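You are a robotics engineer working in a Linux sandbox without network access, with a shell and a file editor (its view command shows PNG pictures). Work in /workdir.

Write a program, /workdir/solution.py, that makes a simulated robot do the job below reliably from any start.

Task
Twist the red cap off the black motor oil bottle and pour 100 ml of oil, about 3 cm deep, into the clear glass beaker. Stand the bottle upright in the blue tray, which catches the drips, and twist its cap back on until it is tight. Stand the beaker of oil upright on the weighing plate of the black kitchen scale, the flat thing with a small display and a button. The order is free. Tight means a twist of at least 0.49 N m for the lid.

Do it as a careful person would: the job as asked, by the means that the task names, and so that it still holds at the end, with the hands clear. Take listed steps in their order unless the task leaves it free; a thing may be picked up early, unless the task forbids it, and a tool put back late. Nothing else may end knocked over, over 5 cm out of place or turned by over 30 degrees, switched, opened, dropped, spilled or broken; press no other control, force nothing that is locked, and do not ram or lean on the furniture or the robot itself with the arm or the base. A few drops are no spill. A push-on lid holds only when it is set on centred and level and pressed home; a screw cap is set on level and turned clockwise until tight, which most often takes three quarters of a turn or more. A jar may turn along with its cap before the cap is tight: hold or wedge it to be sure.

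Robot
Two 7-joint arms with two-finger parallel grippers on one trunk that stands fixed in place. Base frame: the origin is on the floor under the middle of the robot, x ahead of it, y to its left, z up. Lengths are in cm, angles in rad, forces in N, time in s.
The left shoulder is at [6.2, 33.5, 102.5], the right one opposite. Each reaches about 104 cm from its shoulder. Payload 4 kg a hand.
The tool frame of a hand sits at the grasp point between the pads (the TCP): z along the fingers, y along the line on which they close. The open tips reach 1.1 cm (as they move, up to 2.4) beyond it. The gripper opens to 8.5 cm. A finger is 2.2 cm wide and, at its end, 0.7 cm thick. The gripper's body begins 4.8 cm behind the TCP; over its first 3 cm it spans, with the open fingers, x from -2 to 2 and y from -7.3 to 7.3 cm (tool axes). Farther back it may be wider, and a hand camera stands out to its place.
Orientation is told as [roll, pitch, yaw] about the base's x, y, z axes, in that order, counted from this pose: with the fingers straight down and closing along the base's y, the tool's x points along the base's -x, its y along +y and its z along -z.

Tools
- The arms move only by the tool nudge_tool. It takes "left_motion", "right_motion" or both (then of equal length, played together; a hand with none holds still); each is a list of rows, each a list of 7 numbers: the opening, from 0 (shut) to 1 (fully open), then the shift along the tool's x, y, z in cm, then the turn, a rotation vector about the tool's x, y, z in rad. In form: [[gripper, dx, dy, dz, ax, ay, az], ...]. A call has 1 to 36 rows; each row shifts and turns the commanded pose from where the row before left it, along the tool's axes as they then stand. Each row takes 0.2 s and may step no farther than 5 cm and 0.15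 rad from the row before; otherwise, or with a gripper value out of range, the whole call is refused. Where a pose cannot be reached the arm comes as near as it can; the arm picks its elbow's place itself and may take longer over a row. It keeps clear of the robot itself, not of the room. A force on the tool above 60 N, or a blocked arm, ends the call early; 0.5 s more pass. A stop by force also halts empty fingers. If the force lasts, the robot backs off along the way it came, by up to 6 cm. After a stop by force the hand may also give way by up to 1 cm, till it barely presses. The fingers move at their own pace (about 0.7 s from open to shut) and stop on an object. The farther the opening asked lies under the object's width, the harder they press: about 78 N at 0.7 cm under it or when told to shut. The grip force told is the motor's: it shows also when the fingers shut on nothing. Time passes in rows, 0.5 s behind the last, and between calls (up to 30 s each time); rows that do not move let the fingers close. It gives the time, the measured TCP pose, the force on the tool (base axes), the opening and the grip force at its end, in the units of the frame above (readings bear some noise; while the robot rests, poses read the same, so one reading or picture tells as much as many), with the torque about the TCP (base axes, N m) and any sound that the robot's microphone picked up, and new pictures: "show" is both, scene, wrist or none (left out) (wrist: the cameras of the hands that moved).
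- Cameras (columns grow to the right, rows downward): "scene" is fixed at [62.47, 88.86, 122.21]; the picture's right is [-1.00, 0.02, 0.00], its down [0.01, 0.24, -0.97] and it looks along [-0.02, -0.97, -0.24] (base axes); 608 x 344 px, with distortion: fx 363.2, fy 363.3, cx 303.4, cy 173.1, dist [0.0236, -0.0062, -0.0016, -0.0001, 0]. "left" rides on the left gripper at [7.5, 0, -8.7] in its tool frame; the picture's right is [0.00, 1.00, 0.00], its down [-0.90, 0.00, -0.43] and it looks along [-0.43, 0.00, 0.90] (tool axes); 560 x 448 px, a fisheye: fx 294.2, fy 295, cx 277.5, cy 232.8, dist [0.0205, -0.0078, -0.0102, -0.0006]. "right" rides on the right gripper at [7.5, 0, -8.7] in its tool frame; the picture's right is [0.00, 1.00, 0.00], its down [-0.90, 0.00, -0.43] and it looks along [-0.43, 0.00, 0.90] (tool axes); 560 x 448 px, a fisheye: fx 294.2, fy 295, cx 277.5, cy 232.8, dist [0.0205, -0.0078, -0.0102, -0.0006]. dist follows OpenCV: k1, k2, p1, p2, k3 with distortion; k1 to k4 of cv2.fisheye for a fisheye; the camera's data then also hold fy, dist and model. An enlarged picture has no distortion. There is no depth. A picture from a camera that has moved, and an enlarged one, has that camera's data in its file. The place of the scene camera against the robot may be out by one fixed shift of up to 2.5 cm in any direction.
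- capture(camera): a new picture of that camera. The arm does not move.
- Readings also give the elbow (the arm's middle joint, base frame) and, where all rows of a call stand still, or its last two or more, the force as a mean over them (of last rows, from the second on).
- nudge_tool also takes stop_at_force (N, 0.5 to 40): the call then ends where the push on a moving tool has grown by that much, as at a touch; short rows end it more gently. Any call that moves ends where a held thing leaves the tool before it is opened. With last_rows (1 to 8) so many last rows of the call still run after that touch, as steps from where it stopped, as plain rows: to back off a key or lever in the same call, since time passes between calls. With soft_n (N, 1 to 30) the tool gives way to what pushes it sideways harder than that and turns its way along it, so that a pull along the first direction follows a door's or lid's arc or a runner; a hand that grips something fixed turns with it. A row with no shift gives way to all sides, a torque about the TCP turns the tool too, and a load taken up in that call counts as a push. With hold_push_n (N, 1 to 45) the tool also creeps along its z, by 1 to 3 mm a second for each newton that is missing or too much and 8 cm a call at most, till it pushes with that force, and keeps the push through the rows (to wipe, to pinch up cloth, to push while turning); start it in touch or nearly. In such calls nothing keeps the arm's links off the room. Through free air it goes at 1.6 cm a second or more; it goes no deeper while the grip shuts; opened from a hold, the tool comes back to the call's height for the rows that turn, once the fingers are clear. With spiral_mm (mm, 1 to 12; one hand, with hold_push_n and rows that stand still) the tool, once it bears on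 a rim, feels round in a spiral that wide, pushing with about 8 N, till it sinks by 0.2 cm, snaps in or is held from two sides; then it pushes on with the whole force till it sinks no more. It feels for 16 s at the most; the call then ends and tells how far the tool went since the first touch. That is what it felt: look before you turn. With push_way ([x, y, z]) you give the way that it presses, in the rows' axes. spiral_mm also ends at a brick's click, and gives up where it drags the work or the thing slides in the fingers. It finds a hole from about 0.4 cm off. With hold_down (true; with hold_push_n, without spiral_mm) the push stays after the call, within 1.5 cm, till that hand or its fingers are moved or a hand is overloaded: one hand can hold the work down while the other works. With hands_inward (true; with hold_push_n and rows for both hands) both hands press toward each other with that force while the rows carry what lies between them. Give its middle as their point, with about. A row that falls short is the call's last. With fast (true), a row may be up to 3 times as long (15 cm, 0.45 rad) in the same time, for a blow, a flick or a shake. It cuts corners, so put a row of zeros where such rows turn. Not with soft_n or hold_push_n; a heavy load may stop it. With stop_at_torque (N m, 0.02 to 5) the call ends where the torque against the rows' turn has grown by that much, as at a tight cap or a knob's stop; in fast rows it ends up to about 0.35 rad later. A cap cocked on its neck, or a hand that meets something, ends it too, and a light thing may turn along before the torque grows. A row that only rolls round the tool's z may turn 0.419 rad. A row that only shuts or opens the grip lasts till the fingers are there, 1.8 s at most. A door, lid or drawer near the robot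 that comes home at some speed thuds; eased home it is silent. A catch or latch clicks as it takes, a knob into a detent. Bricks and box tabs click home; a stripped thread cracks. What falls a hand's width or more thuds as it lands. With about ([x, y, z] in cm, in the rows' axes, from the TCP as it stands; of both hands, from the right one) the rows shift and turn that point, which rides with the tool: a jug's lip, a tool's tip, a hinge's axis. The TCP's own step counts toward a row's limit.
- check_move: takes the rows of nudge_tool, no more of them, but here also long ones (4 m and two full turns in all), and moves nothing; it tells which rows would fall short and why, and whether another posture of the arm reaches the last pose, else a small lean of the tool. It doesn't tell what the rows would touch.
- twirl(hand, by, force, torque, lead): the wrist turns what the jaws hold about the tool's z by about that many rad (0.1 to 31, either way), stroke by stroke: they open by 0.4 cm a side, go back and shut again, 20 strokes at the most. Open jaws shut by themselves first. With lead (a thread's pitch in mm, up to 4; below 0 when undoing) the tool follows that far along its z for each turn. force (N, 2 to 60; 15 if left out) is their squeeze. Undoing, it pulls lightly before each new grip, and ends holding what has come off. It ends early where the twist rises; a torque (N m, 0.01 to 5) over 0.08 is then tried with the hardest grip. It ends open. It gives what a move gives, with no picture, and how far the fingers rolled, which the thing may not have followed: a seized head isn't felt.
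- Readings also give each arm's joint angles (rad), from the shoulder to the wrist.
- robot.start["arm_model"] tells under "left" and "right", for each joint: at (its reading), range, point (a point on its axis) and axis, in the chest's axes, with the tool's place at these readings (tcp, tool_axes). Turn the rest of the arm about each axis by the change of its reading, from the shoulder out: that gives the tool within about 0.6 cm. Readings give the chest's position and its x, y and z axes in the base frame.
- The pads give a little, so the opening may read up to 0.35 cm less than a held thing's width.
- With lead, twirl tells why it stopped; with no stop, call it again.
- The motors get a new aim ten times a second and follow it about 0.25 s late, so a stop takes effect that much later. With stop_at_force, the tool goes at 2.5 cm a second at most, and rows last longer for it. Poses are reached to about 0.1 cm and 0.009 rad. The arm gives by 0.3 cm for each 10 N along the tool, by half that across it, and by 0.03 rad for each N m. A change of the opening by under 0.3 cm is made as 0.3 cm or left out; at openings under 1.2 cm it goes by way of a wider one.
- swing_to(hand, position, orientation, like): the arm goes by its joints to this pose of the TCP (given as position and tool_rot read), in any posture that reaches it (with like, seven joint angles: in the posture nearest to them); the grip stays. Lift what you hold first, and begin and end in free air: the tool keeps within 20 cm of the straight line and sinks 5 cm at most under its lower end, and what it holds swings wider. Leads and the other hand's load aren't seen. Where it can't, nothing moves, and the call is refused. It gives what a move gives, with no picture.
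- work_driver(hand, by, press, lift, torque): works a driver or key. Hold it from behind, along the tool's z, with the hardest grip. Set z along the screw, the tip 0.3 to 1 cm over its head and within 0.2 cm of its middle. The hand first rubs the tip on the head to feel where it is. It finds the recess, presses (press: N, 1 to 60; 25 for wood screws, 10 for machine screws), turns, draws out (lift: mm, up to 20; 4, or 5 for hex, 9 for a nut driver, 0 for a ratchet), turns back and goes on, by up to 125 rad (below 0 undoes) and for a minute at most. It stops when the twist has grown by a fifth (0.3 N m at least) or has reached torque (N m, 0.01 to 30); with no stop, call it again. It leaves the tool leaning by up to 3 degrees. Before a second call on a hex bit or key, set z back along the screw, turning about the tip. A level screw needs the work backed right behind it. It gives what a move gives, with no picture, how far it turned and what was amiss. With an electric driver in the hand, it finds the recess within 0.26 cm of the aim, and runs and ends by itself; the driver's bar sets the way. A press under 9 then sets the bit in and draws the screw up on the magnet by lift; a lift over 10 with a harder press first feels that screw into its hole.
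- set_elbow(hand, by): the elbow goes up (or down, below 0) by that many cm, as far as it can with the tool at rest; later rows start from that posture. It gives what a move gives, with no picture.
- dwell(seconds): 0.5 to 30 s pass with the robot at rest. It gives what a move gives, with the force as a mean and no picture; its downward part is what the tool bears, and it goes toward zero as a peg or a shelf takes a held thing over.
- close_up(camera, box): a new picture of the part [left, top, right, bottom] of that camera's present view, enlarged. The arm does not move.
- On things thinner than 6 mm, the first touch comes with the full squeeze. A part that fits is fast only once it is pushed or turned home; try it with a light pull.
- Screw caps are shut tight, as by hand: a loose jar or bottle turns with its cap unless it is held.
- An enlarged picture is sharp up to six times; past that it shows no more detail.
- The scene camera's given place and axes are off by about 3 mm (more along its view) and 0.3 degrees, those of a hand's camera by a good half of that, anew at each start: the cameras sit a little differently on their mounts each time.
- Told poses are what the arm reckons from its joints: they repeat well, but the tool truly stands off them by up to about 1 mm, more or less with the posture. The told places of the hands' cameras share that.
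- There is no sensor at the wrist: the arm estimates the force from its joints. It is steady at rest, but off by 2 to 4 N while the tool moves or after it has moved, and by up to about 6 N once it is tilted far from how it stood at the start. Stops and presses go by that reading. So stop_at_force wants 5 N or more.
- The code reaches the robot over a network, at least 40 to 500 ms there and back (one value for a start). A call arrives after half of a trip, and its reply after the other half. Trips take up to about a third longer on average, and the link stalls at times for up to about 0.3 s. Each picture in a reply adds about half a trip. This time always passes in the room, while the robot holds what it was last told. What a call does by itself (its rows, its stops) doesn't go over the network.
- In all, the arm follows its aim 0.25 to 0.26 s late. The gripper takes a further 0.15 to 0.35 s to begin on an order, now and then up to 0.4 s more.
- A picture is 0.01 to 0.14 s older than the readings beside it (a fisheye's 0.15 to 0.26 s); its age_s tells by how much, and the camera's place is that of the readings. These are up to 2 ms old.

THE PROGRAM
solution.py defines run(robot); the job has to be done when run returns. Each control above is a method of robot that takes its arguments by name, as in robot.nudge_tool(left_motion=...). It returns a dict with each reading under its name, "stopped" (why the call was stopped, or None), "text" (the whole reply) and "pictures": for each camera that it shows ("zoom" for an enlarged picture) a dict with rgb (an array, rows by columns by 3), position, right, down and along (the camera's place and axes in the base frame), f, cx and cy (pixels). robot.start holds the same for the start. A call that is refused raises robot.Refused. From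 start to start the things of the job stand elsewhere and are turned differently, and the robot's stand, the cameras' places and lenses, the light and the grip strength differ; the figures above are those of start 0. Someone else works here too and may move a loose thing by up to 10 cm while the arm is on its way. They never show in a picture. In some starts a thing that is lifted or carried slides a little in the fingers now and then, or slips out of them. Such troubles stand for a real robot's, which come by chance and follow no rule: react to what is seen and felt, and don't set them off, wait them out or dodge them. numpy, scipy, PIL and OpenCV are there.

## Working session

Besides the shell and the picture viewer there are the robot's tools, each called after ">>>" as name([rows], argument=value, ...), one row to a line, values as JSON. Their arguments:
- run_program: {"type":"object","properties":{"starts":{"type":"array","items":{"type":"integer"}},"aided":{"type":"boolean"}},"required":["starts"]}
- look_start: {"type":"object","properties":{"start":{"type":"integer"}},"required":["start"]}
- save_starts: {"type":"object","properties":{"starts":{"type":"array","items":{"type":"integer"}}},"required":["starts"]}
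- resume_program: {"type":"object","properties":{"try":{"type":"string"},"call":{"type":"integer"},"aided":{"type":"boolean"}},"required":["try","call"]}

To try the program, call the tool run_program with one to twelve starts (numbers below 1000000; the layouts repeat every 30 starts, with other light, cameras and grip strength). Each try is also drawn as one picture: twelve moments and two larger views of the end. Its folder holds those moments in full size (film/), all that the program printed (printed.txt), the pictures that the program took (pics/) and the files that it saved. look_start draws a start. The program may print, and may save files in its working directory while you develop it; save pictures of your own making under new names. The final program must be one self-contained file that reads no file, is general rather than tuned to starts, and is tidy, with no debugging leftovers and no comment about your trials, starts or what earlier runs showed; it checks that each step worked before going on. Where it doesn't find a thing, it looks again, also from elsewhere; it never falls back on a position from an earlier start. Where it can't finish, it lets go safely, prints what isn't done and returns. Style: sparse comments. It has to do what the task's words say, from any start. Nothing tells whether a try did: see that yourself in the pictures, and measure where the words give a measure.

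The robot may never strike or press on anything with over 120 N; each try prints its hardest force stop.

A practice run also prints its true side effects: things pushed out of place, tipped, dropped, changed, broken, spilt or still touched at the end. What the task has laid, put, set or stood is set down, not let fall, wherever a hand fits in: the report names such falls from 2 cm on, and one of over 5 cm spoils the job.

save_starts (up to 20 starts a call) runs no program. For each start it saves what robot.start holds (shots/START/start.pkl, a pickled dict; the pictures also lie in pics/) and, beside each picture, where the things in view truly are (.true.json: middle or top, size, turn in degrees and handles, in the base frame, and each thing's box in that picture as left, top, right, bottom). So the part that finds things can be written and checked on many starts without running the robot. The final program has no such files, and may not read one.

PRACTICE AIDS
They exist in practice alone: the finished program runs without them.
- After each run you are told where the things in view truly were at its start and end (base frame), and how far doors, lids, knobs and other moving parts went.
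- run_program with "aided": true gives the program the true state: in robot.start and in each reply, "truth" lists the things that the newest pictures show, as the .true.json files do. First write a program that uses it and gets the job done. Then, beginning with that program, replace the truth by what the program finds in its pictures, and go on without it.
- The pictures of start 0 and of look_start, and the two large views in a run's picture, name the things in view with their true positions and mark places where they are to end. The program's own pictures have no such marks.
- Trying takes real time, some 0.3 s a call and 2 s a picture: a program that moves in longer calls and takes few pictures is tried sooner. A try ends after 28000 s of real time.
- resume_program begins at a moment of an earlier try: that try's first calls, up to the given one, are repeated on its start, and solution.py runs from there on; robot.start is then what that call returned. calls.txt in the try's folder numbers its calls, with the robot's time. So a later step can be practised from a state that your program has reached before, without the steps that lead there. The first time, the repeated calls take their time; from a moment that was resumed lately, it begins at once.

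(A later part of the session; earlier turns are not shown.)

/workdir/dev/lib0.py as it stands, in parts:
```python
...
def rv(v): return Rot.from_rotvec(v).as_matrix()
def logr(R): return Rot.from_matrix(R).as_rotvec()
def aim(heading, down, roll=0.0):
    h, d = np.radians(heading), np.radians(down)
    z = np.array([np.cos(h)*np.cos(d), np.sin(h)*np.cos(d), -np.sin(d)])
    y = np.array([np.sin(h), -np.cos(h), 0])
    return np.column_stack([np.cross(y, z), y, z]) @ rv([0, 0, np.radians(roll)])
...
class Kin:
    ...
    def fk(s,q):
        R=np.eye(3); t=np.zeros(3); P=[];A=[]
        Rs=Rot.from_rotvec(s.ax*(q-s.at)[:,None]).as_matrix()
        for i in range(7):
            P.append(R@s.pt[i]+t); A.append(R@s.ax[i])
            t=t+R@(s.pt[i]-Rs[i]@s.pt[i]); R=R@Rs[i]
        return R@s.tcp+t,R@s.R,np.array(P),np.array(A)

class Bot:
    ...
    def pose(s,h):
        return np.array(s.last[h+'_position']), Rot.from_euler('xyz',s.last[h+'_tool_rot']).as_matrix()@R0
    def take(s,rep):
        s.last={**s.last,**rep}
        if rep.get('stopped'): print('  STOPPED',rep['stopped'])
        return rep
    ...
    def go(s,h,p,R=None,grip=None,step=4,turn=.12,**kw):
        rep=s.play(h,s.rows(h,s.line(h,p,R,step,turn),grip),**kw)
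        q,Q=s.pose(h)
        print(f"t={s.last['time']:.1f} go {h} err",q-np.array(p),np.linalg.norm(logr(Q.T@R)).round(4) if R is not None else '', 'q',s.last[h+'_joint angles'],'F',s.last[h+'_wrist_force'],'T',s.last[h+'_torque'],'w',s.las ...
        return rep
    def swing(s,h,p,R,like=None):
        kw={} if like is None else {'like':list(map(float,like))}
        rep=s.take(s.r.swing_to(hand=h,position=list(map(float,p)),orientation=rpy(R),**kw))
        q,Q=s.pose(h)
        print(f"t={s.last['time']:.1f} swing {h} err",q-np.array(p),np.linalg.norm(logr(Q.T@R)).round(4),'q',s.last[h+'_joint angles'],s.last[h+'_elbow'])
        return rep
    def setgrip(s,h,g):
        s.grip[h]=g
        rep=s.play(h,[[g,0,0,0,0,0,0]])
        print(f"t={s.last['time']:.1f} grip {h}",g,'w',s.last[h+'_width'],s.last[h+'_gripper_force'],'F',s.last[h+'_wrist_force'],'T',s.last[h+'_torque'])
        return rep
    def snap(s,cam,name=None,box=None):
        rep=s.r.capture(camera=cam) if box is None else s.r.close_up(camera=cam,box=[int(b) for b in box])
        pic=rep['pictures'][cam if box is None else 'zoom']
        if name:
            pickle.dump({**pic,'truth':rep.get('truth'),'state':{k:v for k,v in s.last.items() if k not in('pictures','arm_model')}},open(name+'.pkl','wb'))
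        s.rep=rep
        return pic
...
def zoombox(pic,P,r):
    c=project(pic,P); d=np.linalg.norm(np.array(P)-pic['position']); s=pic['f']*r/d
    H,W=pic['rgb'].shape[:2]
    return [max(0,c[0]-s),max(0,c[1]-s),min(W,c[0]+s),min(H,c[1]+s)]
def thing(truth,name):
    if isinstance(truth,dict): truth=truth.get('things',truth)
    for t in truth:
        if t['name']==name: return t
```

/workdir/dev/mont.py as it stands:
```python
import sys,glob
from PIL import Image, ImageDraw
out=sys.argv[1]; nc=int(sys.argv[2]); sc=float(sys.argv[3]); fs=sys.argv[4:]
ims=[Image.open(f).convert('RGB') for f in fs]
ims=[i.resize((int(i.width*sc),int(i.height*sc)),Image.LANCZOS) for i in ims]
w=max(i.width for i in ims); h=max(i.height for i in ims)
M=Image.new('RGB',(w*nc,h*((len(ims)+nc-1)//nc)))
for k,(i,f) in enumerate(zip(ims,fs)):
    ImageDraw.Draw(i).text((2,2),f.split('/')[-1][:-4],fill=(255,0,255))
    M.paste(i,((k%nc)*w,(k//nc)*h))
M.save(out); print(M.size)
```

View /workdir/dev/m.png

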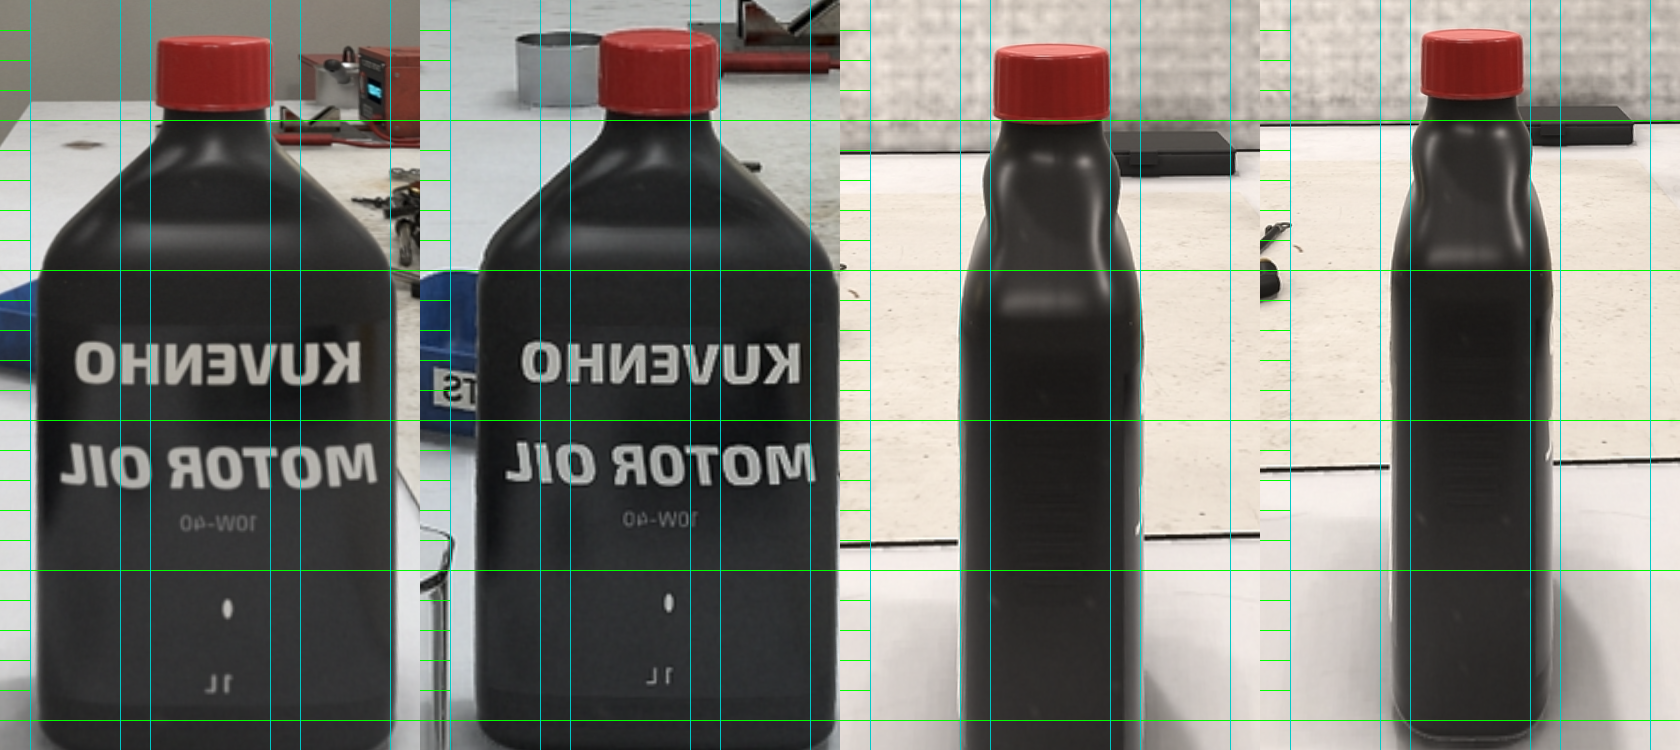

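```bash
cd /workdir; cat >> dev/lib0.py <<'E'
def ik(K,p,R,q,iters=60,pull=0.15):
    q=np.array(q,float); mid=(K.lo+K.hi)/2; half=(K.hi-K.lo)/2
    for i in range(iters):
        t,Q,P,A=K.fk(q)
        e=np.r_[(p-t)/30,logr(R@Q.T)]
        if np.abs(e).max()<1e-3 and (i>iters*.5 or pull==0): break
        J=np.vstack([np.cross(A,t-P).T/30,A.T])
        Ji=J.T@np.linalg.inv(J@J.T+1e-3*np.eye(6))
        u=(q-mid)/half
        dq=Ji@e
        if i<iters*.5: dq+=(np.eye(7)-Ji@J)@(-pull*(u**5*3+u*[0,0,.7,0,.1,0,0]))
        q=np.clip(q+dq*min(1,.4/np.abs(dq).max()),K.lo+.02,K.hi-.02)
    t,Q,P,A=K.fk(q)
    return q,np.linalg.norm(p-t)+30*np.linalg.norm(logr(R@Q.T)),P
E
cat > dev/reach.py <<'E'
exec(open('dev/lib0.py').read())
s=pickle.load(open('shots/0/start.pkl','rb'))
K={h:Kin(s['arm_model'][h],np.array(s['chest position'])) for h in('left','right')}
home={'left':[0.312, -0.023, -0.143, 1.318, 0.185, 1.456, -0.436],'right':[0.426, -0.031, -0.038, 1.33, 0.194, 1.449, -0.452]}
def follow(h,p,R):
    q=np.array(home[h]); p0,R0_,_,_=K[h].fk(q); w=logr(R0_.T@R)
    for k in range(1,9):
        q,e,P=ik(K[h],p0+(p-p0)*k/8,R0_@rv(w*k/8),q,iters=16 if k<8 else 60)
    return q,e,P
for b in ([50,-6],[52,-14],[60,-5],[70,-3],[75,-5],[66,-18],[54,-37],[69,-46],[48,-35],[65,-23]):
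    print('bottle',b)
    for hd in range(-90,136,15):
        R=aim(hd,15); d=np.array([np.cos(np.radians(hd)),np.sin(np.radians(hd)),0])
        q,e,P=follow('right',np.r_[b,97]-2.3*d,R)
        m=np.minimum(q-K['right'].lo,K['right'].hi-q)
        if e<.3: print('   ',hd,q.round(2),'margin',m.min().round(2),'elbow',P[3].round(),'wrist',P[5].round())
E
python3 dev/reach.py | cut -c1-140 | awk '/bottle/{print;next}{print}' | head -130
```

```text
bottle [50, -6]
    -75 [ 1.31  1.33  0.99  0.8   0.24  1.88 -1.89] margin 0.16 elbow [ 17.   6. 112.] wrist [ 42.  25. 105.]
    -60 [ 1.5   1.2   0.93  1.19  0.37  1.51 -1.95] margin 0.54 elbow [ 10.   6. 117.] wrist [ 34.  22. 105.]
    -45 [ 1.63  1.06  0.87  1.53  0.58  1.19 -2.09] margin 0.85 elbow [  4.   4. 122.] wrist [ 27.  17. 105.]
    -30 [ 1.73  0.94  0.83  1.83  0.89  0.92 -2.32] margin 0.7 elbow [  1.   1. 127.] wrist [ 22.  10. 105.]
    -15 [ 1.41  0.71  0.27  2.11  1.52  1.13 -2.78] margin 0.27 elbow [ 11.  -6. 134.] wrist [ 19.   2. 105.]
    0 [ 0.8   0.71 -0.48  2.35  1.95  1.54 -2.9 ] margin 0.16 elbow [ 25. -14. 135.] wrist [ 18.  -6. 105.]
    60 [ 0.38  0.69  0.56  2.43 -2.01  1.58  2.9 ] margin 0.1 elbow [ 31. -24. 135.] wrist [ 34. -34. 105.]
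    75 [-0.18  0.69 -0.09  2.16 -1.62  1.22  2.84] margin 0.22 elbow [ 32. -38. 135.] wrist [ 42. -37. 105.]
    90 [-0.62  0.96 -0.8   1.85 -0.95  0.87  2.39] margin 0.67 elbow [ 33. -54. 127.] wrist [ 50. -38. 105.]
    105 [-0.55  1.1  -0.88  1.55 -0.58  1.12  2.11] margin 0.92 elbow [ 37. -53. 122.] wrist [ 58. -37. 105.]
    120 [-0.41  1.22 -0.92  1.22 -0.38  1.44  1.98] margin 0.6 elbow [ 42. -49. 118.] wrist [ 66. -34. 105.]
    135 [-0.22  1.34 -0.98  0.84 -0.24  1.8   1.91] margin 0.24 elbow [ 46. -43. 112.] wrist [ 73. -29. 105.]
bottle [52, -14]
    -90 [ 1.11  1.34  1.01  0.75  0.19  1.98 -1.9 ] margin 0.07 elbow [ 25.   3. 111.] wrist [ 52.  18. 105.]
    -75 [ 1.32  1.23  0.99  1.13  0.3   1.61 -1.93] margin 0.44 elbow [ 17.   5. 116.] wrist [ 44.  17. 105.]
    -60 [ 1.48  1.11  0.93  1.46  0.46  1.28 -2.03] margin 0.76 elbow [ 10.   5. 121.] wrist [ 36.  14. 105.]
    -45 [ 1.61  1.    0.92  1.77  0.69  0.98 -2.19] margin 0.76 elbow [  5.   3. 125.] wrist [ 29.   9. 105.]
    -30 [ 1.58  0.82  0.71  2.06  1.21  0.88 -2.61] margin 0.44 elbow [  6.  -2. 131.] wrist [ 24.   2. 105.]
    -15 [ 0.92  0.67 -0.2   2.3   1.77  1.39 -2.93] margin 0.12 elbow [ 22. -13. 136.] wrist [ 21.  -6. 105.]
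    60 [-0.16  0.65  0.18  2.31 -1.76  1.38  2.94] margin 0.12 elbow [ 31. -38. 136.] wrist [ 36. -42. 105.]
    75 [-0.74  0.84 -0.63  2.02 -1.22  0.93  2.63] margin 0.42 elbow [ 28. -54. 131.] wrist [ 44. -45. 105.]
    90 [-0.8   1.04 -0.89  1.73 -0.68  0.99  2.2 ] margin 0.8 elbow [ 31. -59. 124.] wrist [ 52. -46. 105.]
    105 [-0.67  1.16 -0.92  1.42 -0.44  1.28  2.04] margin 0.76 elbow [ 36. -57. 120.] wrist [ 60. -45. 105.]
    120 [-0.51  1.27 -0.97  1.09 -0.28  1.61  1.95] margin 0.43 elbow [ 41. -53. 115.] wrist [ 68. -42. 105.]
    135 [-0.3   1.39 -1.    0.7  -0.18  1.98  1.92] margin 0.06 elbow [ 45. -46. 111.] wrist [ 75. -37. 105.]
bottle [60, -5]
    -60 [ 1.24  1.27  0.84  0.84  0.46  1.59 -1.87] margin 0.45 elbow [ 20.   5. 114.] wrist [ 44.  23. 105.]
    -45 [ 1.38  1.11  0.76  1.28  0.68  1.21 -2.03] margin 0.83 elbow [ 14.   4. 121.] wrist [ 37.  18. 105.]
    -30 [ 1.45  0.96  0.71  1.64  1.02  0.92 -2.28] margin 0.77 elbow [ 11.   1. 126.] wrist [ 32.  11. 105.]
    -15 [ 1.04  0.75  0.05  1.92  1.71  1.17 -2.67] margin 0.39 elbow [ 21.  -8. 133.] wrist [ 29.   3. 105.]
    0 [ 0.47  0.8  -0.62  2.15  2.19  1.49 -2.65] margin 0.38 elbow [ 33. -20. 132.] wrist [ 28.  -5. 105.]
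    15 [ 0.04  0.95 -0.99  2.32  2.6   1.55 -2.41] margin 0.21 elbow [ 40. -33. 127.] wrist [ 29. -13. 105.]
    30 [-0.39  1.32 -1.41  2.36  2.86  1.36 -1.82] margin 0.17 elbow [ 43. -49. 113.] wrist [ 32. -21. 105.]
    45 [ 0.8   0.85  0.92  2.32 -2.43  1.56  2.51] margin 0.21 elbow [ 29. -11. 130.] wrist [ 37. -28. 105.]
    60 [ 0.33  0.74  0.46  2.1  -2.03  1.42  2.68] margin 0.37 elbow [ 33. -24. 133.] wrist [ 44. -33. 105.]
    75 [-0.26  0.82 -0.28  1.82 -1.5   1.07  2.59] margin 0.47 elbow [ 35. -41. 131.] wrist [ 52. -36. 105.]
    90 [-0.45  1.04 -0.69  1.49 -0.88  1.02  2.2 ] margin 0.86 elbow [ 38. -49. 124.] wrist [ 60. -37. 105.]
    105 [-0.36  1.19 -0.76  1.11 -0.59  1.34  1.99] margin 0.7 elbow [ 42. -47. 118.] wrist [ 68. -36. 105.]
    120 [-0.18  1.38 -0.83  0.6  -0.42  1.77  1.85] margin 0.28 elbow [ 46. -41. 111.] wrist [ 76. -33. 105.]
bottle [70, -3]
    -45 [ 1.12  1.22  0.63  0.87  0.75  1.33 -1.89] margin 0.72 elbow [ 24.   2. 117.] wrist [ 47.  20. 105.]
    -30 [ 1.21  1.04  0.6   1.33  1.04  0.96 -2.14] margin 0.92 elbow [ 20.   1. 123.] wrist [ 42.  13. 105.]
    -15 [ 0.94  0.85  0.13  1.65  1.73  1.02 -2.5 ] margin 0.55 elbow [ 25.  -8. 130.] wrist [ 39.   5. 105.]
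    0 [ 0.36  0.87 -0.6   1.88  2.29  1.3  -2.47] margin 0.59 elbow [ 36. -22. 130.] wrist [ 38.  -3. 105.]
    15 [-0.05  1.03 -1.    2.02  2.68  1.28 -2.23] margin 0.37 elbow [ 42. -36. 125.] wrist [ 39. -11. 105.]
    30 [ 0.57  0.72  0.28  2.07  0.26 -0.99 -0.28] margin 0.46 elbow [ 30. -18. 134.] wrist [ 42. -19. 105.]
    45 [-0.46  1.07 -1.03  1.93  0.29 -0.53  0.73] margin 0.6 elbow [ 39. -50. 123.] wrist [ 47. -26. 105.]
    60 [ 0.2   0.82  0.24  1.75 -1.97  1.19  2.52] margin 0.54 elbow [ 36. -28. 131.] wrist [ 54. -31. 105.]
    75 [-0.28  1.   -0.48  1.43 -1.26  0.93  2.28] margin 0.77 elbow [ 40. -43. 126.] wrist [ 62. -34. 105.]
    90 [-0.26  1.17 -0.57  1.02 -0.86  1.2   1.99] margin 0.84 elbow [ 43. -44. 119.] wrist [ 70. -35. 105.]
    105 [-0.09  1.42 -0.56  0.34 -0.73  1.7   1.75] margin 0.31 elbow [ 47. -37. 109.] wrist [ 78. -34. 105.]
bottle [75, -5]
    -45 [ 1.    1.25  0.57  0.75  0.8   1.32 -1.84] margin 0.71 elbow [ 28.   0. 115.] wrist [ 52.  18. 105.]
    -30 [ 1.09  1.07  0.57  1.24  1.08  0.92 -2.1 ] margin 0.95 elbow [ 24.  -0. 122.] wrist [ 47.  11. 105.]
    -15 [ 0.81  0.88  0.08  1.57  1.8   0.98 -2.46] margin 0.59 elbow [ 29. -10. 129.] wrist [ 44.   3. 105.]
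    0 [ 0.25  0.91 -0.64  1.79  2.37  1.22 -2.39] margin 0.66 elbow [ 38. -25. 128.] wrist [ 43.  -5. 105.]
    15 [-0.15  1.09 -1.05  1.91  2.74  1.16 -2.12] margin 0.32 elbow [ 43. -40. 122.] wrist [ 44. -13. 105.]
    30 [ 0.31  0.75  0.04  1.93  0.32 -0.87 -0.17] margin 0.6 elbow [ 34. -25. 133.] wrist [ 47. -21. 105.]
    45 [-0.52  1.19 -1.15  1.77  0.22 -0.35  0.91] margin 0.76 elbow [ 39. -53. 118.] wrist [ 52. -28. 105.]
    60 [-0.03  0.89 -0.05  1.55 -1.79  1.01  2.44] margin 0.61 elbow [ 39. -35. 129.] wrist [ 59. -33. 105.]
    75 [-0.28  1.09 -0.5   1.2  -1.11  0.98  2.11] margin 0.95 elbow [ 42. -44. 122.] wrist [ 67. -36. 105.]
    90 [-0.2   1.29 -0.52  0.69 -0.84  1.37  1.85] margin 0.65 elbow [ 45. -42. 114.] wrist [ 75. -37. 105.]
bottle [66, -18]
    -75 [ 0.96  1.32  0.85  0.71  0.44  1.67 -1.84] margin 0.37 elbow [ 30.  -0. 113.] wrist [ 58.  13. 105.]
    -60 [ 1.12  1.14  0.78  1.2   0.63  1.26 -1.99] margin 0.79 elbow [ 23.   1. 120.] wrist [ 50.  10. 105.]
    -45 [ 1.22  1.01  0.76  1.57  0.92  0.92 -2.2 ] margin 0.85 elbow [ 19.   0. 125.] wrist [ 43.   5. 105.]
    -30 [ 0.91  0.78  0.21  1.86  1.63  1.07 -2.63] margin 0.42 elbow [ 25. -10. 132.] wrist [ 38.  -2. 105.]
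    -15 [ 0.28  0.79 -0.56  2.1   2.15  1.45 -2.64] margin 0.41 elbow [ 35. -25. 132.] wrist [ 35. -10. 105.]
    0 [-0.16  0.94 -0.95  2.27  2.56  1.53 -2.43] margin 0.26 elbow [ 39. -39. 128.] wrist [ 34. -18. 105.]
    15 [-0.58  1.27 -1.36  2.33  2.86  1.37 -1.89] margin 0.2 elbow [ 39. -56. 115.] wrist [ 35. -26. 105.]
    30 [ 0.62  0.87  0.96  2.3  -2.48  1.54  2.46] margin 0.23 elbow [ 33. -15. 129.] wrist [ 38. -34. 105.]
    45 [ 0.16  0.75  0.52  2.1  -2.08  1.43  2.65] margin 0.4 elbow [ 35. -29. 133.] wrist [ 43. -41. 105.]
    60 [-0.4   0.8  -0.17  1.82 -1.58  1.12  2.6 ] margin 0.46 elbow [ 34. -45. 132.] wrist [ 50. -46. 105.]
    75 [-0.66  1.02 -0.65  1.49 -0.95  1.02  2.22] margin 0.83 elbow [ 34. -55. 125.] wrist [ 58. -49. 105.]
    90 [-0.58  1.19 -0.73  1.11 -0.63  1.32  1.99] margin 0.72 elbow [ 38. -55. 119.] wrist [ 66. -50. 105.]
    105 [-0.41  1.37 -0.81  0.59 -0.45  1.75  1.85] margin 0.29 elbow [ 44. -50. 111.] wrist [ 74. -49. 105.]
bottle [54, -37]
    -90 [ 1.03  1.14  0.99  1.46  0.39  1.31 -1.99] margin 0.73 elbow [ 26.  -0. 120.] wrist [ 54.  -5. 105.]
    -75 [ 1.18  1.05  1.01  1.76  0.56  0.98 -2.1 ] margin 0.77 elbow [ 21.   1. 123.] wrist [ 46.  -6. 105.]
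    -60 [ 1.3   0.97  1.02  2.05  0.9   0.69 -2.37] margin 0.48 elbow [ 16.   1. 126.] wrist [ 38.  -9. 105.]
    -45 [ 0.65  0.65  0.01  2.3   1.67  1.28 -2.95] margin 0.11 elbow [ 27. -18. 136.] wrist [ 31. -14. 105.]
    30 [ 1.48 -1.32  1.73  2.42  0.06 -0.21  1.41] margin 0.11 elbow [  4. -74. 113.] wrist [ 26. -53. 105.]
    45 [ 1.49 -1.38  1.71  2.16  0.09  0.3   1.46] margin 0.37 elbow [  4. -74. 111.] wrist [ 31. -60. 105.]
    60 [-1.31  0.99 -0.85  1.83 -0.77  0.96  2.3 ] margin 0.7 elbow [ 14. -67. 126.] wrist [ 38. -65. 105.]
    75 [-1.2   1.11 -0.9   1.53 -0.49  1.22  2.09] margin 0.82 elbow [ 19. -68. 121.] wrist [ 46. -68. 105.]
    90 [-1.05  1.23 -0.96  1.22 -0.31  1.52  1.98] margin 0.52 elbow [ 25. -68. 117.] wrist [ 54. -69. 105.]
    105 [-0.86  1.34 -1.01  0.87 -0.18  1.86  1.93] margin 0.18 elbow [ 32. -65. 112.] wrist [ 62. -68. 105.]
bottle [69, -46]
    -90 [ 0.58  1.22  0.78  0.95  0.57  1.41 -1.9 ] margin 0.63 elbow [ 40. -12. 116.] wrist [ 69. -14. 105.]
    -75 [ 0.7   1.07  0.76  1.38  0.8   1.03 -2.07] margin 0.98 elbow [ 35. -10. 122.] wrist [ 61. -15. 105.]
    -60 [ 0.69  0.91  0.63  1.71  1.31  0.82 -2.44] margin 0.61 elbow [ 32. -12. 128.] wrist [ 53. -18. 105.]
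    -45 [-0.01  0.78 -0.36  1.96  2.03  1.32 -2.63] margin 0.43 elbow [ 35. -34. 133.] wrist [ 46. -23. 105.]
    -30 [-0.49  0.9  -0.85  2.16  2.46  1.48 -2.47] margin 0.37 elbow [ 34. -49. 129.] wrist [ 41. -30. 105.]
    -15 [-0.91  1.15 -1.22  2.25  2.81  1.37 -2.07] margin 0.24 elbow [ 29. -64. 120.] wrist [ 38. -38. 105.]
    0 [-0.43  0.67 -0.04  2.24  0.43 -1.08 -0.08] margin 0.3 elbow [ 29. -44. 136.] wrist [ 37. -46. 105.]
    15 [-0.13  0.8   0.66  2.09 -2.22  1.45  2.57] margin 0.44 elbow [ 36. -38. 132.] wrist [ 38. -54. 105.]
    30 [-0.64  0.79  0.08  1.83 -1.77  1.22  2.59] margin 0.46 elbow [ 30. -51. 132.] wrist [ 41. -62. 105.]
    45 [-1.01  0.97 -0.49  1.5  -1.15  1.04  2.3 ] margin 0.75 elbow [ 24. -63. 126.] wrist [ 46. -69. 105.]
    60 [-0.99  1.16 -0.65  1.12 -0.75  1.28  2.03] margin 0.77 elbow [ 26. -65. 120.] wrist [ 53. -74. 105.]
    75 [-0.84  1.36 -0.73  0.58 -0.53  1.69  1.84] margin 0.35 elbow [ 33. -64. 112.] wrist [ 61. -77. 105.]
bottle [48, -35]
    -90 [ 1.19  1.12  1.06  1.62  0.33  1.28 -2.01] margin 0.76 elbow [ 21.   2. 120.] wrist [ 48.  -3. 105.]
    -75 [ 1.36  1.06  1.08  1.89  0.48  0.98 -2.09] margin 0.64 elbow [ 15.   3. 123.] wrist [ 40.  -4. 105.]
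    -60 [ 1.51  1.02  1.14  2.16  0.71  0.66 -2.27] margin 0.37 elbow [  9.   3. 124.] wrist [ 32.  -7. 105.]
    -45 [ 1.08  0.65  0.34  2.41  1.5   1.11 -3.02] margin 0.04 elbow [ 19. -11. 136.] wrist [ 25. -12. 105.]
    45 [ 1.36 -1.39  1.68  2.33  0.21  0.25  1.36] margin 0.2 elbow [ -1. -74. 111.] wrist [ 25. -58. 105.]
    60 [ 1.47 -1.47  1.63  2.07  0.23  0.67  1.4 ] margin 0.47 elbow [  3. -75. 107.] wrist [ 32. -63. 105.]
    75 [-1.34  1.09 -0.97  1.75 -0.45  1.12  2.13] margin 0.78 elbow [ 14. -69. 122.] wrist [ 40. -66. 105.]
    90 [-1.18  1.18 -1.01  1.48 -0.29  1.4   2.02] margin 0.64 elbow [ 20. -69. 119.] wrist [ 48. -67. 105.]
    105 [-1.01  1.27 -1.04  1.21 -0.17  1.69  1.97] margin 0.35 elbow [ 27. -67. 115.] wrist [ 56. -66. 105.]
    120 [-0.81  1.34 -1.05  0.94 -0.09  1.98  1.99] margin 0.06 elbow [ 34. -63. 113.] wrist [ 64. -63. 105.]
bottle [65, -23]
    -90 [ 0.74  1.43  0.88  0.35  0.37  2.   -1.79] margin 0.04 elbow [ 37.  -5. 108.] wrist [ 65.   9. 105.]
    -75 [ 0.99  1.23  0.85  0.99  0.47  1.49 -1.9 ] margin 0.56 elbow [ 28.  -0. 116.] wrist [ 57.   8. 105.]
    -60 [ 1.13  1.08  0.81  1.39  0.69  1.12 -2.06] margin 0.92 elbow [ 23.   0. 122.] wrist [ 49.   5. 105.]
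    -45 [ 1.2   0.95  0.77  1.73  1.05  0.83 -2.34] margin 0.72 elbow [ 19.  -1. 126.] wrist [ 42.  -0. 105.]
    -30 [ 0.63  0.73 -0.09  2.    1.8   1.24 -2.71] margin 0.34 elbow [ 29. -17. 134.] wrist [ 37.  -7. 105.]
    -15 [ 0.08  0.82 -0.71  2.22  2.26  1.54 -2.64] margin 0.31 elbow [ 36. -31. 132.] wrist [ 34. -15. 105.]
    0 [-0.35  0.99 -1.05  2.37  2.67  1.57 -2.35] margin 0.16 elbow [ 39. -46. 126.] wrist [ 33. -23. 105.]
    15 [-0.02  0.64 -0.09  2.41  0.19 -1.21  0.04] margin 0.12 elbow [ 31. -34. 136.] wrist [ 34. -31. 105.]
    30 [ 0.4   0.81  0.85  2.31 -2.35  1.57  2.58] margin 0.22 elbow [ 35. -22. 131.] wrist [ 37. -39. 105.]
    45 [-0.08  0.73  0.36  2.09 -1.94  1.39  2.71] margin 0.35 elbow [ 34. -36. 134.] wrist [ 42. -46. 105.]
    60 [-0.64  0.84 -0.38  1.79 -1.39  1.04  2.55] margin 0.51 elbow [ 31. -52. 131.] wrist [ 49. -51. 105.]
    75 [-0.77  1.05 -0.7   1.46 -0.83  1.08  2.17] margin 0.88 elbow [ 32. -59. 124.] wrist [ 57. -54. 105.]
    90 [-0.67  1.21 -0.78  1.07 -0.55  1.39  1.97] margin 0.65 elbow [ 36. -58. 118.] wrist [ 65. -55. 105.]
    105 [-0.47  1.39 -0.85  0.55 -0.39  1.83  1.85] margin 0.21 elbow [ 42. -53. 110.] wrist [ 73. -54. 105.]
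```

```bash
cd /workdir; cat > dev/e2.py <<'E'
def hv(a): return np.array([np.cos(np.radians(a)),np.sin(np.radians(a)),0])
def run(robot):
    b=Bot(robot)
    K={h:Kin(robot.start['arm_model'][h],np.array(robot.start['chest position'])) for h in('left','right')}
    T=robot.start['truth']
    bk=np.array(thing(T,'lab beaker')['centre']); bo=np.array(thing(T,'motor oil bottle')['centre']); yaw=(thing(T,'motor oil bottle')['yaw']+65)%180-65
    pan=np.array(thing(T,'kitchen scale pan')['top'])
    b.swing('left',[45,20,125],aim(0,65),[.35,.04,-.18,1.28,0,1.4,0])
    b.swing('right',[45,-20,125],aim(0,65),[.56,.13,-.06,1.2,0,1.4,0])
    R=aim(-25,60); g=np.r_[bk[:2],92.5]
    b.go('left',g+[0,0,8],R)
    b.snap('left','pre')
    b.go('left',g,R,step=1.5,stop_at_force=8)
    b.snap('left','at')
    b.setgrip('left',6.7/8.5)
    b.go('left',g+[0,0,3.5],R,step=1)
    b.snap('left','up'); print(thing(b.rep['truth'],'lab beaker'))
    R2=aim(-5,60); g2=np.r_[pan[:2]-[1.5,0],92.5+1.8]
    b.go('left',g2+[0,0,1.7],R2,step=2)
    b.go('left',g2-[0,0,.6],R2,step=.3,stop_at_force=5)
    b.snap('left','down'); print(thing(b.rep['truth'],'lab beaker'))
    b.setgrip('left',1)
    b.go('left',g2+[-2,0,8],R2,step=2)
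    b.go('left',g2+[-20,8,10],aim(-20,40))
    L=b.snap('left','disp'); print(thing(b.rep['truth'],'lab beaker'))
    b.snap('left','dispz',zoombox(L,pan+[-5,0,3],11))
    d=hv(yaw); R=aim(yaw,15); g=np.r_[bo[:2],97]-2.3*d
    q,e,P=ik(K['right'],g-9*d+[0,0,4],R,[0,.7,0,2,0,-1,0]); print(q,e)
    b.swing('right',g-9*d+[0,0,4],R,q)
    b.snap('right','bpre')
    b.go('right',g,R,step=1.5,stop_at_force=8)
    b.snap('right','bat')
    b.setgrip('right',0)
    b.snap('right','bgrip'); print(thing(b.rep['truth'],'motor oil bottle'))
    b.take(robot.dwell(seconds=1)); print(b.last['right_wrist_force'],b.last['right_torque'])
    b.go('right',g+[0,0,1.5],R,step=.5)
    b.take(robot.dwell(seconds=1)); print(b.last['right_wrist_force'],b.last['right_torque'])
    b.snap('right','blift'); print(thing(b.rep['truth'],'motor oil bottle'))
    W=np.array([60,6,97.]); R=aim(50,15); g=W-2.3*hv(50)
    b.go('right',g+[0,0,1.5],R,step=2,turn=.08)
    b.go('right',g-[0,0,.8],R,step=.3,stop_at_force=12)
    b.snap('right','bdown'); print(thing(b.rep['truth'],'motor oil bottle'))
    b.go('left',[55,30,115],aim(-60,30))
    L=b.snap('left','side'); b.snap('left','sidez',zoombox(L,g-8*hv(50)+[0,0,3],20))
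    b.go('left',[58,8,122],aim(-30,90))
    L=b.snap('left','top'); print(b.rep['truth'])
    b.snap('scene','sc')
E
cat dev/lib0.py dev/e2.py > solution.py
```

```text
(no output)
```

>>> run_program(starts=[0], aided=true)

```text
start 0: the program ran to its end; ended at 72 s after 36 calls; force stops 0; side effects: oil bottle is still touched; picture: runs/003_start0/film.png
truly, at the start (base frame, cm): motor oil bottle middle [70.5, -3.1, 96.1], turned -178.0 degrees; lab beaker middle [60.2, 7.7, 89.7], turned 157.0 degrees; bolt tray top [69.9, -37.9, 85.4], turned -149.0 degrees; kitchen scale pan top [81.8, 30.4, 86.8], turned -90.0 degrees; lid middle [70.5, -3.1, 106.5], turned -178.0 degrees
truly, at the end (base frame, cm): motor oil bottle middle [60.0, 6.1, 96.2], turned -130.0 degrees; lab beaker middle [80.3, 30.5, 91.5], turned 177.0 degrees; bolt tray top [69.9, -37.9, 85.4], turned -149.0 degrees; kitchen scale pan top [81.8, 30.4, 86.8], turned -90.0 degrees; lid middle [60.0, 6.1, 106.6], turned -130.0 degrees; kitchen scale tare button middle [71.4, 24.9, 86.9], slid to -0.0 (shut 0.0, open 0.2); kitchen scale middle [80.0, 30.4, 85.9], turned -90.0 degrees
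truly, parts that move: kitchen scale tare button slides from 0 (shut) to 2 (open) mm: -0 at the start, -0 to -0 on the way, -0 at the end; vice jaw slides from 0 (shut) to 80 (open) mm: 0 at the start, 0 to 0 on the way, 0 at the end; vice screw bar turns from 0 (shut) to 200 (open) degrees: 0 at the start, 0 to 0 on the way, 0 at the end
, -0.948, 0.337] F [0.6, 2.5, -3.1] T [-0.19, -0.51, -0.63] w 8.52 0.1
t=55.2 grip right 0 w 5.71 74.8 F [0.5, -0.4, -2.7] T [-0.29, -0.47, -0.55]
{'name': 'motor oil bottle', 'centre': [70.5, -3.0, 96.2], 'size': [11.7, 5.8, 22.3], 'yaw': -178.0, 'tilt': 0, 'foot_top_z': [85.0, 107.3]}
[0.5, -0.5, -2.4] [-0.3, -0.45, -0.6]
t=59.1 go right err [ 0.049  0.05  -0.01 ] 0.0075 q [0.754, 0.721, 0.047, 1.908, -0.86, -0.909, 0.374] F [0.1, 3.3, -11.6] T [-0.36, -0.27, -0.71] w 5.71 75.6
[0.2, 3.3, -11.5] [-0.34, -0.25, -0.71]
{'name': 'motor oil bottle', 'centre': [70.6, -3.0, 97.6], 'size': [11.7, 5.8, 22.3], 'yaw': -177.0, 'tilt': 0, 'foot_top_z': [86.4, 108.8]}
t=63.7 go right err [-0.052 -0.058 -0.03 ] 0.0086 q [0.286, 0.658, -0.162, 2.14, 0.51, -0.955, -0.073] F [0.5, 1.6, -12.0] T [0.13, -0.17, -0.32] w 5.71 75.5
  STOPPED stopped in row 8 (right hand): the force on the tool changed by as much as was asked; the commanded pose now lies on the row's line, as far along as the tool got
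t=66.2 go right err [0.088 0.042 0.77 ] 0.0059 q [0.284, 0.705, -0.162, 2.14, 0.499, -0.998, -0.056] F [-1.6, 2.8, -4.6] T [0.03, -0.16, -0.73] w 5.71 75.7
{'name': 'motor oil bottle', 'centre': [60.1, 6.1, 96.2], 'size': [11.7, 5.8, 22.3], 'yaw': -130.0, 'tilt': 0, 'foot_top_z': [85.0, 107.3]}
t=68.3 go left err [-0.01 -0.03  0.02] 0.004 q [-1.34, 0.726, -1.461, 1.655, -0.267, 0.881, 1.292] F [-0.9, 0.6, -0.8] T [-0.24, -0.19, 0.0] w 8.52 0.0
t=71.5 go left err [-0.25  2.36 -0.71] 0.1266 q [0.302, 0.719, -0.538, 0.293, 0.38, 2.049, 0.075] F [-0.8, 0.3, 0.4] T [-0.1, -0.16, 0.04] w 8.52 0.0
[{'name': 'motor oil bottle', 'centre': [60.0, 6.1, 96.2], 'size': [11.7, 5.8, 22.3], 'yaw': -130.0, 'tilt': 0, 'foot_top_z': [85.0, 107.3]}, {'name': 'lab beaker', 'centre': [80.3, 30.5, 91.5], 'size': [7.5, 7.1, 9.5], 'yaw': 177.0, 'tilt': 0, 'foot_top_z': [86.8, 96.3]}, {'name': 'bolt tray', 'top': [69.9, -37.9, 85.4], 'size': [17.6, 10.6], 'yaw': -149.0}, {'name': 'kitchen scale pan', 'top': [81.8, 30.4, 86.8], 'size': [14.6, 14.0], 'yaw': -90.0}, {'name': 'lid', 'centre': [60.0, 6.1, 106.6], 'size': [4.0, 4.0, 2.2], 'yaw': -130.0, 'tilt': 0, 'foot_top_z': [105.4, 107.7]}, {'name': 'kitchen scale tare button', 'centre': [71.4, 24.9, 86.9], 'handles': [[71.4, 24.9, 87.1]], 'moves': 'slides', 'axis': [0.0, 0.0, -1.0], 'now': -0.0, 'shut_open': [0.0, 0.2]}, {'name': 'kitchen scale', 'centre': [80.0, 30.4, 85.9], 'size': [17.0, 22.0, 1.8], 'yaw': -90.0, 'tilt': 0, 'foot_top_z': [85.0, 86.8]}]
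```

```bash
cd /workdir; head -20 runs/003_start0/printed.txt | cut -c1-220; python3 dev/mont.py dev/m.png 4 0.75 $(ls runs/003_start0/pics/*.png | grep -v 000_)
```

```text
t=9.5 swing left err [ 0.   -0.05 -0.02] 0.0066 q [0.312, -0.023, -0.143, 1.318, 0.185, 1.456, -0.436] [5.2, 33.8, 144.47]
t=18.8 swing right err [-0.03  0.06 -0.04] 0.0048 q [0.426, -0.031, -0.038, 1.33, 0.194, 1.449, -0.452] [5.0, -34.01, 144.49]
t=21.3 go left err [ 0.1  -0.02  0.12] 0.0085 q [0.291, 0.405, -0.201, 1.635, 0.159, 0.583, -0.133] F [-0.4, 2.1, 0.5] T [-0.24, -0.01, -0.18] w 8.52 0.0
t=25.3 go left err [-0.03  0.05 -0.05] 0.0065 q [0.337, 0.508, -0.141, 1.758, 0.208, 0.368, -0.183] F [-0.5, 0.1, -0.3] T [-0.13, -0.11, 0.08] w 8.52 0.1
t=27.2 grip left 0.788235294117647 w 7.0 22.4 F [-0.8, -0.2, -0.4] T [-0.06, -0.21, 0.04]
t=28.8 go left err [0.03 0.08 0.05] 0.0046 q [0.302, 0.459, -0.182, 1.71, 0.18, 0.461, -0.145] F [0.4, 0.2, -1.0] T [-0.03, 0.0, 0.0] w 7.0 22.5
{'name': 'lab beaker', 'centre': [60.2, 7.8, 93.3], 'size': [7.5, 7.1, 9.5], 'yaw': 157.0, 'tilt': 0, 'foot_top_z': [88.5, 98.1]}
t=32.8 go left err [-0.07 -0.09  0.06] 0.0049 q [-0.044, 0.766, -0.131, 1.136, 0.087, 0.717, 0.009] F [-0.5, 0.8, -0.5] T [-0.27, -0.22, -0.04] w 7.0 22.3
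  STOPPED stopped in row 8 (left hand): the force on the tool changed by as much as was asked; the commanded pose now lies on the row's line, as far along as the tool got
t=35.1 go left err [-0.02 -0.02  0.6 ] 0.0022 q [-0.042, 0.784, -0.126, 1.161, 0.091, 0.677, 0.007] F [-0.1, 1.4, 1.1] T [-0.12, 0.12, -0.08] w 7.0 22.3
{'name': 'lab beaker', 'centre': [80.3, 30.5, 91.6], 'size': [7.5, 7.1, 9.5], 'yaw': 177.0, 'tilt': 0, 'foot_top_z': [86.8, 96.3]}
t=36.5 grip left 1 w 8.52 0.1 F [0.1, 1.3, 0.3] T [-0.12, 0.04, -0.06]
t=38.1 go left err [ 0.02  0.04 -0.06] 0.0022 q [-0.047, 0.675, -0.134, 1.105, 0.079, 0.841, 0.014] F [-0.6, 1.2, -0.4] T [-0.28, -0.16, -0.03] w 8.52 0.0
t=40.0 go left err [ 0.03 -0.05  0.17] 0.0093 q [-1.206, 0.442, -1.096, 1.962, -0.368, 0.244, 0.983] F [0.4, 1.2, -0.5] T [-0.3, -0.1, -0.06] w 8.52 0.1
{'name': 'lab beaker', 'centre': [80.3, 30.5, 91.5], 'size': [7.5, 7.1, 9.5], 'yaw': 177.0, 'tilt': 0, 'foot_top_z': [86.8, 96.3]}
[ 0.872  0.589 -0.012  2.112 -0.996 -1.045  0.383] 2.612768122875334e-05
t=48.4 swing right err [ 0.003 -0.056  0.04 ] 0.0054 q [0.895, 0.586, 0.021, 2.112, -0.998, -1.025, 0.38] [21.01, -15.2, 137.5]
t=53.1 go right err [-0.041  0.05  -0.01 ] 0.0034 q [0.756, 0.759, 0.042, 1.911, -0.846, -0.948, 0.337] F [0.6, 2.5, -3.1] T [-0.19, -0.51, -0.63] w 8.52 0.1
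t=55.2 grip right 0 w 5.71 74.8 F [0.5, -0.4, -2.7] T [-0.29, -0.47, -0.55]
{'name': 'motor oil bottle', 'centre': [70.5, -3.0, 96.2], 'size': [11.7, 5.8, 22.3], 'yaw': -178.0, 'tilt': 0, 'foot_top_z': [85.0, 107.3]}
(1824, 1680)
```

View /workdir/dev/m.png

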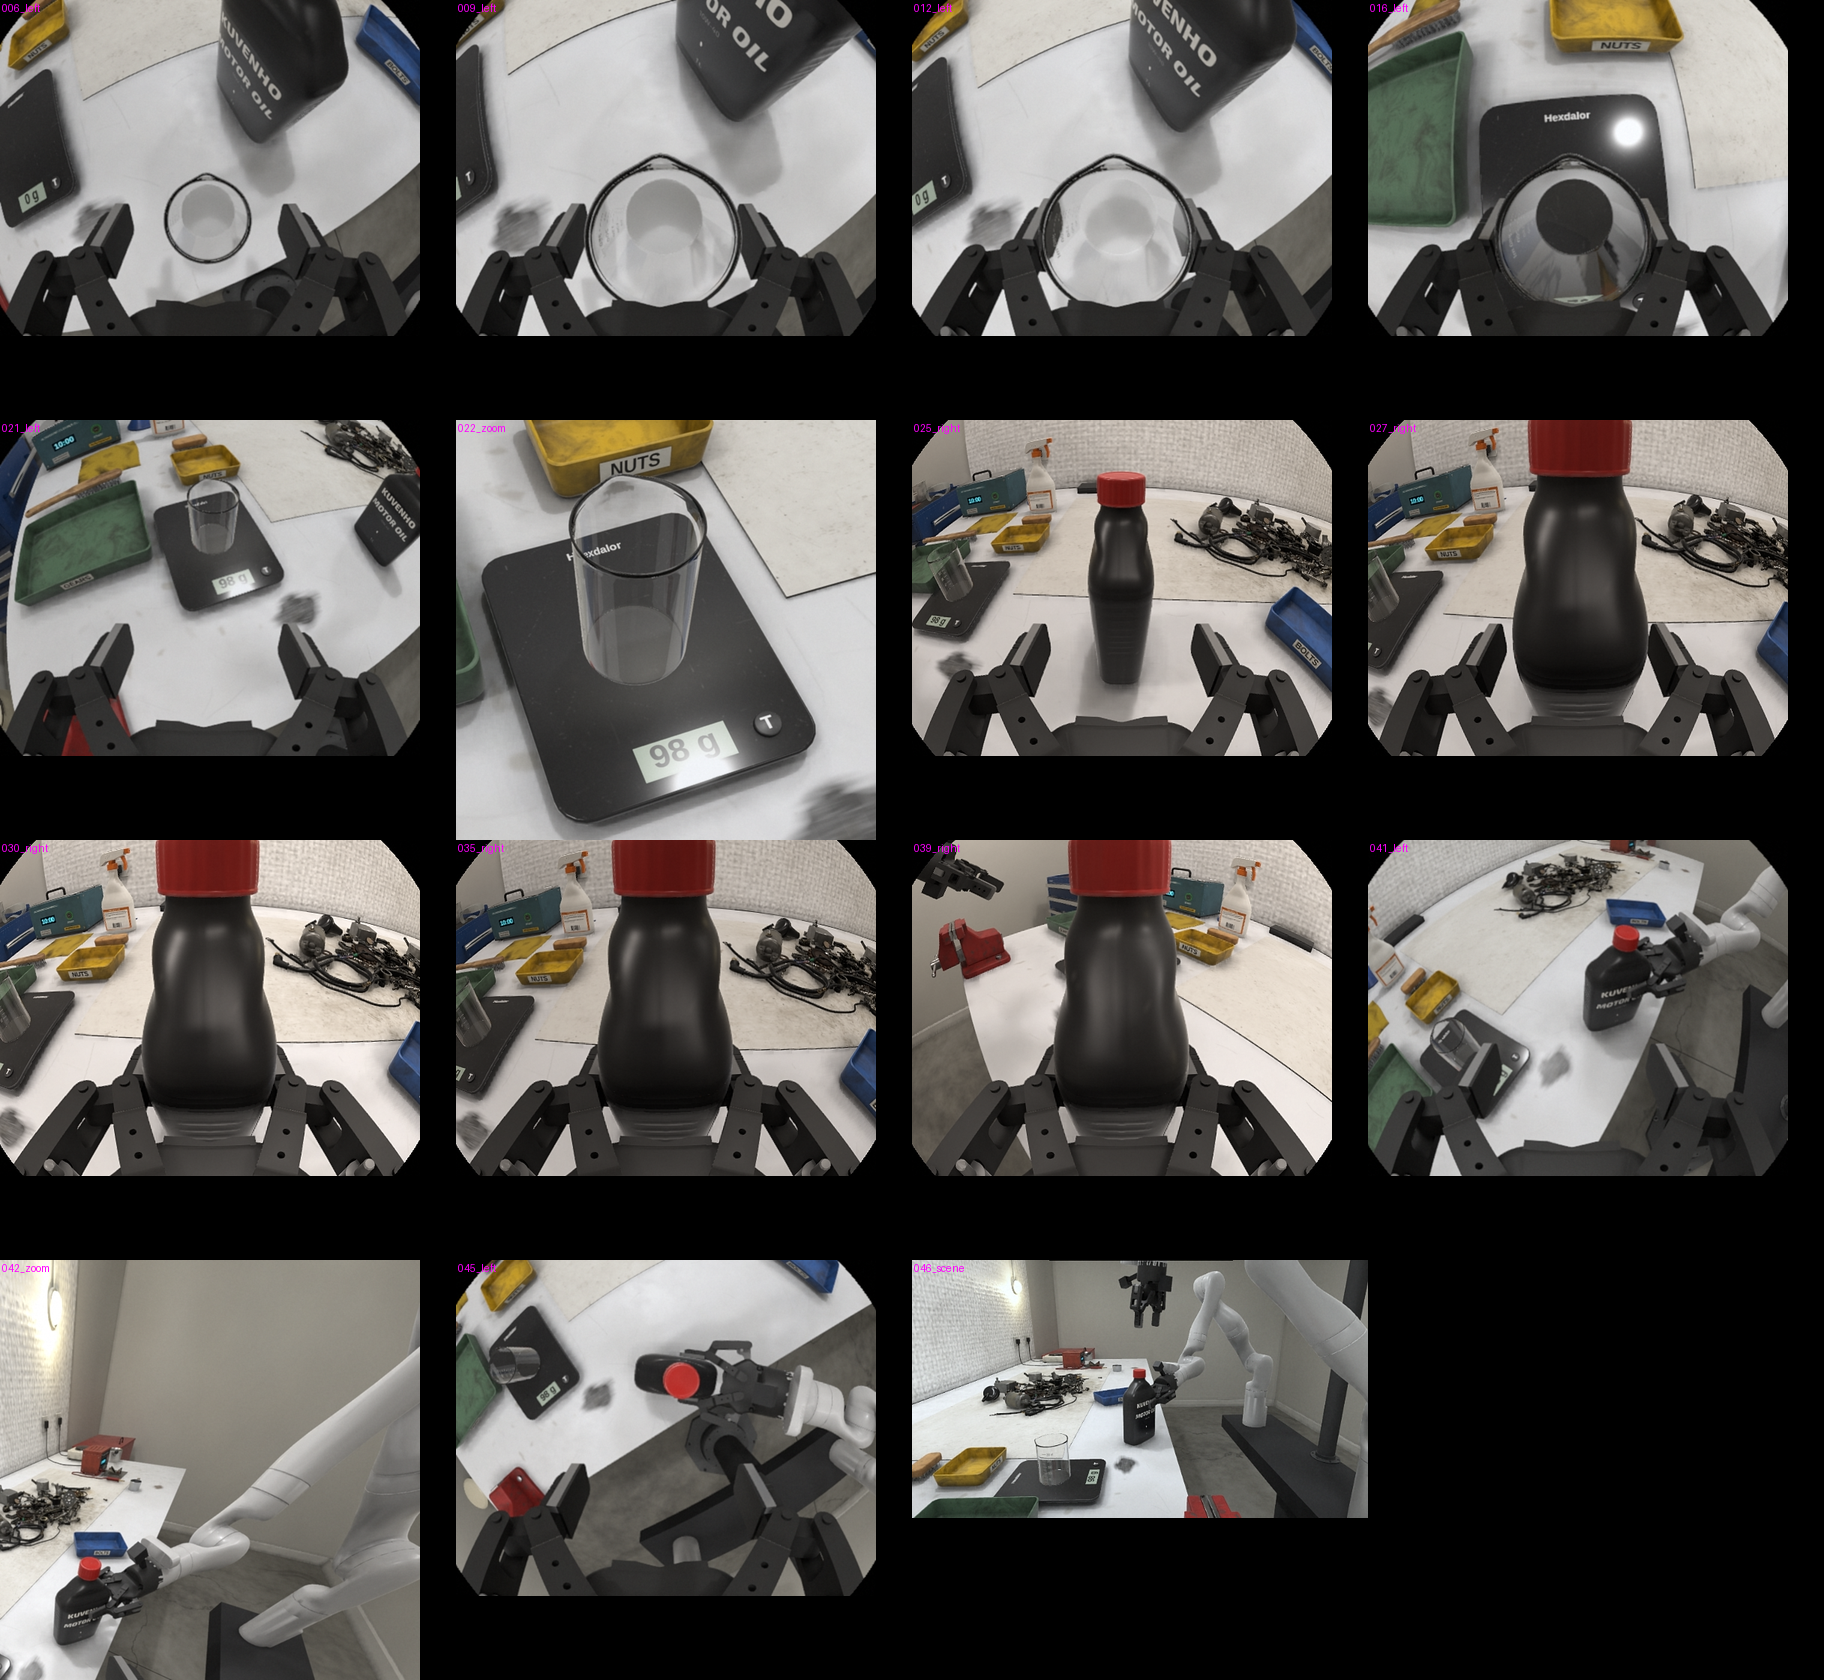

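```bash
cd /workdir; tail -8 runs/003_start0/calls.txt; cat > dev/e3.py <<'E'
def hv(a): return np.array([np.cos(np.radians(a)),np.sin(np.radians(a)),0])
def tr(b,name):
    b.snap('right'); t=thing(b.rep['truth'],name); print('     ',t and (t['centre'],t['yaw'],t['tilt']), thing(b.rep['truth'],'motor oil bottle')['yaw'])
def run(robot):
    b=Bot(robot); b.grip['right']=0
    print([k for k in robot.start])
    p,R=b.pose('right')
    W=np.array([55,8,97.]); R=aim(50,15); g=W-2.3*hv(50)
    b.go('right',p+[0,0,1],R,step=2)
    b.go('right',g+[0,0,1],R,step=2)
    b.go('right',g-[0,0,.8],R,step=.2,stop_at_force=12)
    b.snap('right'); c=np.array(thing(b.rep['truth'],'lid')['centre']); print(c)
    R=aim(-30,90)
    b.go('left',c+[0,0,7],R)
    b.go('left',c+[0,0,7],R@rv([0,0,2.6]))
    R=R@rv([0,0,2.6])
    b.snap('left','capabove')
    b.go('left',c+[0,0,1.2],R,step=1,stop_at_force=8)
    b.setgrip('left',0)
    b.snap('left','capgrip'); tr(b,'lid')
    for k in range(14):
        R=R@rv([0,0,-.1 if k<4 else -.45])
        p,_=b.pose('left')
        rep=b.go('left',p+[0,0,0 if k<4 else .45/6.28*.3],R,turn=.1); print(rep['text'].split('\n')[-1], b.last['right_torque'],b.last['right_wrist_force'])
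        if k%2: tr(b,'lid')
    print(rep['text'])
E
cat dev/lib0.py dev/e3.py > solution.py
```

```text
29 66.2 s nudge_tool
30 66.3 s capture
31 68.3 s nudge_tool
32 68.5 s capture
33 68.6 s close_up
34 71.5 s nudge_tool
35 71.7 s capture
36 71.8 s capture
```

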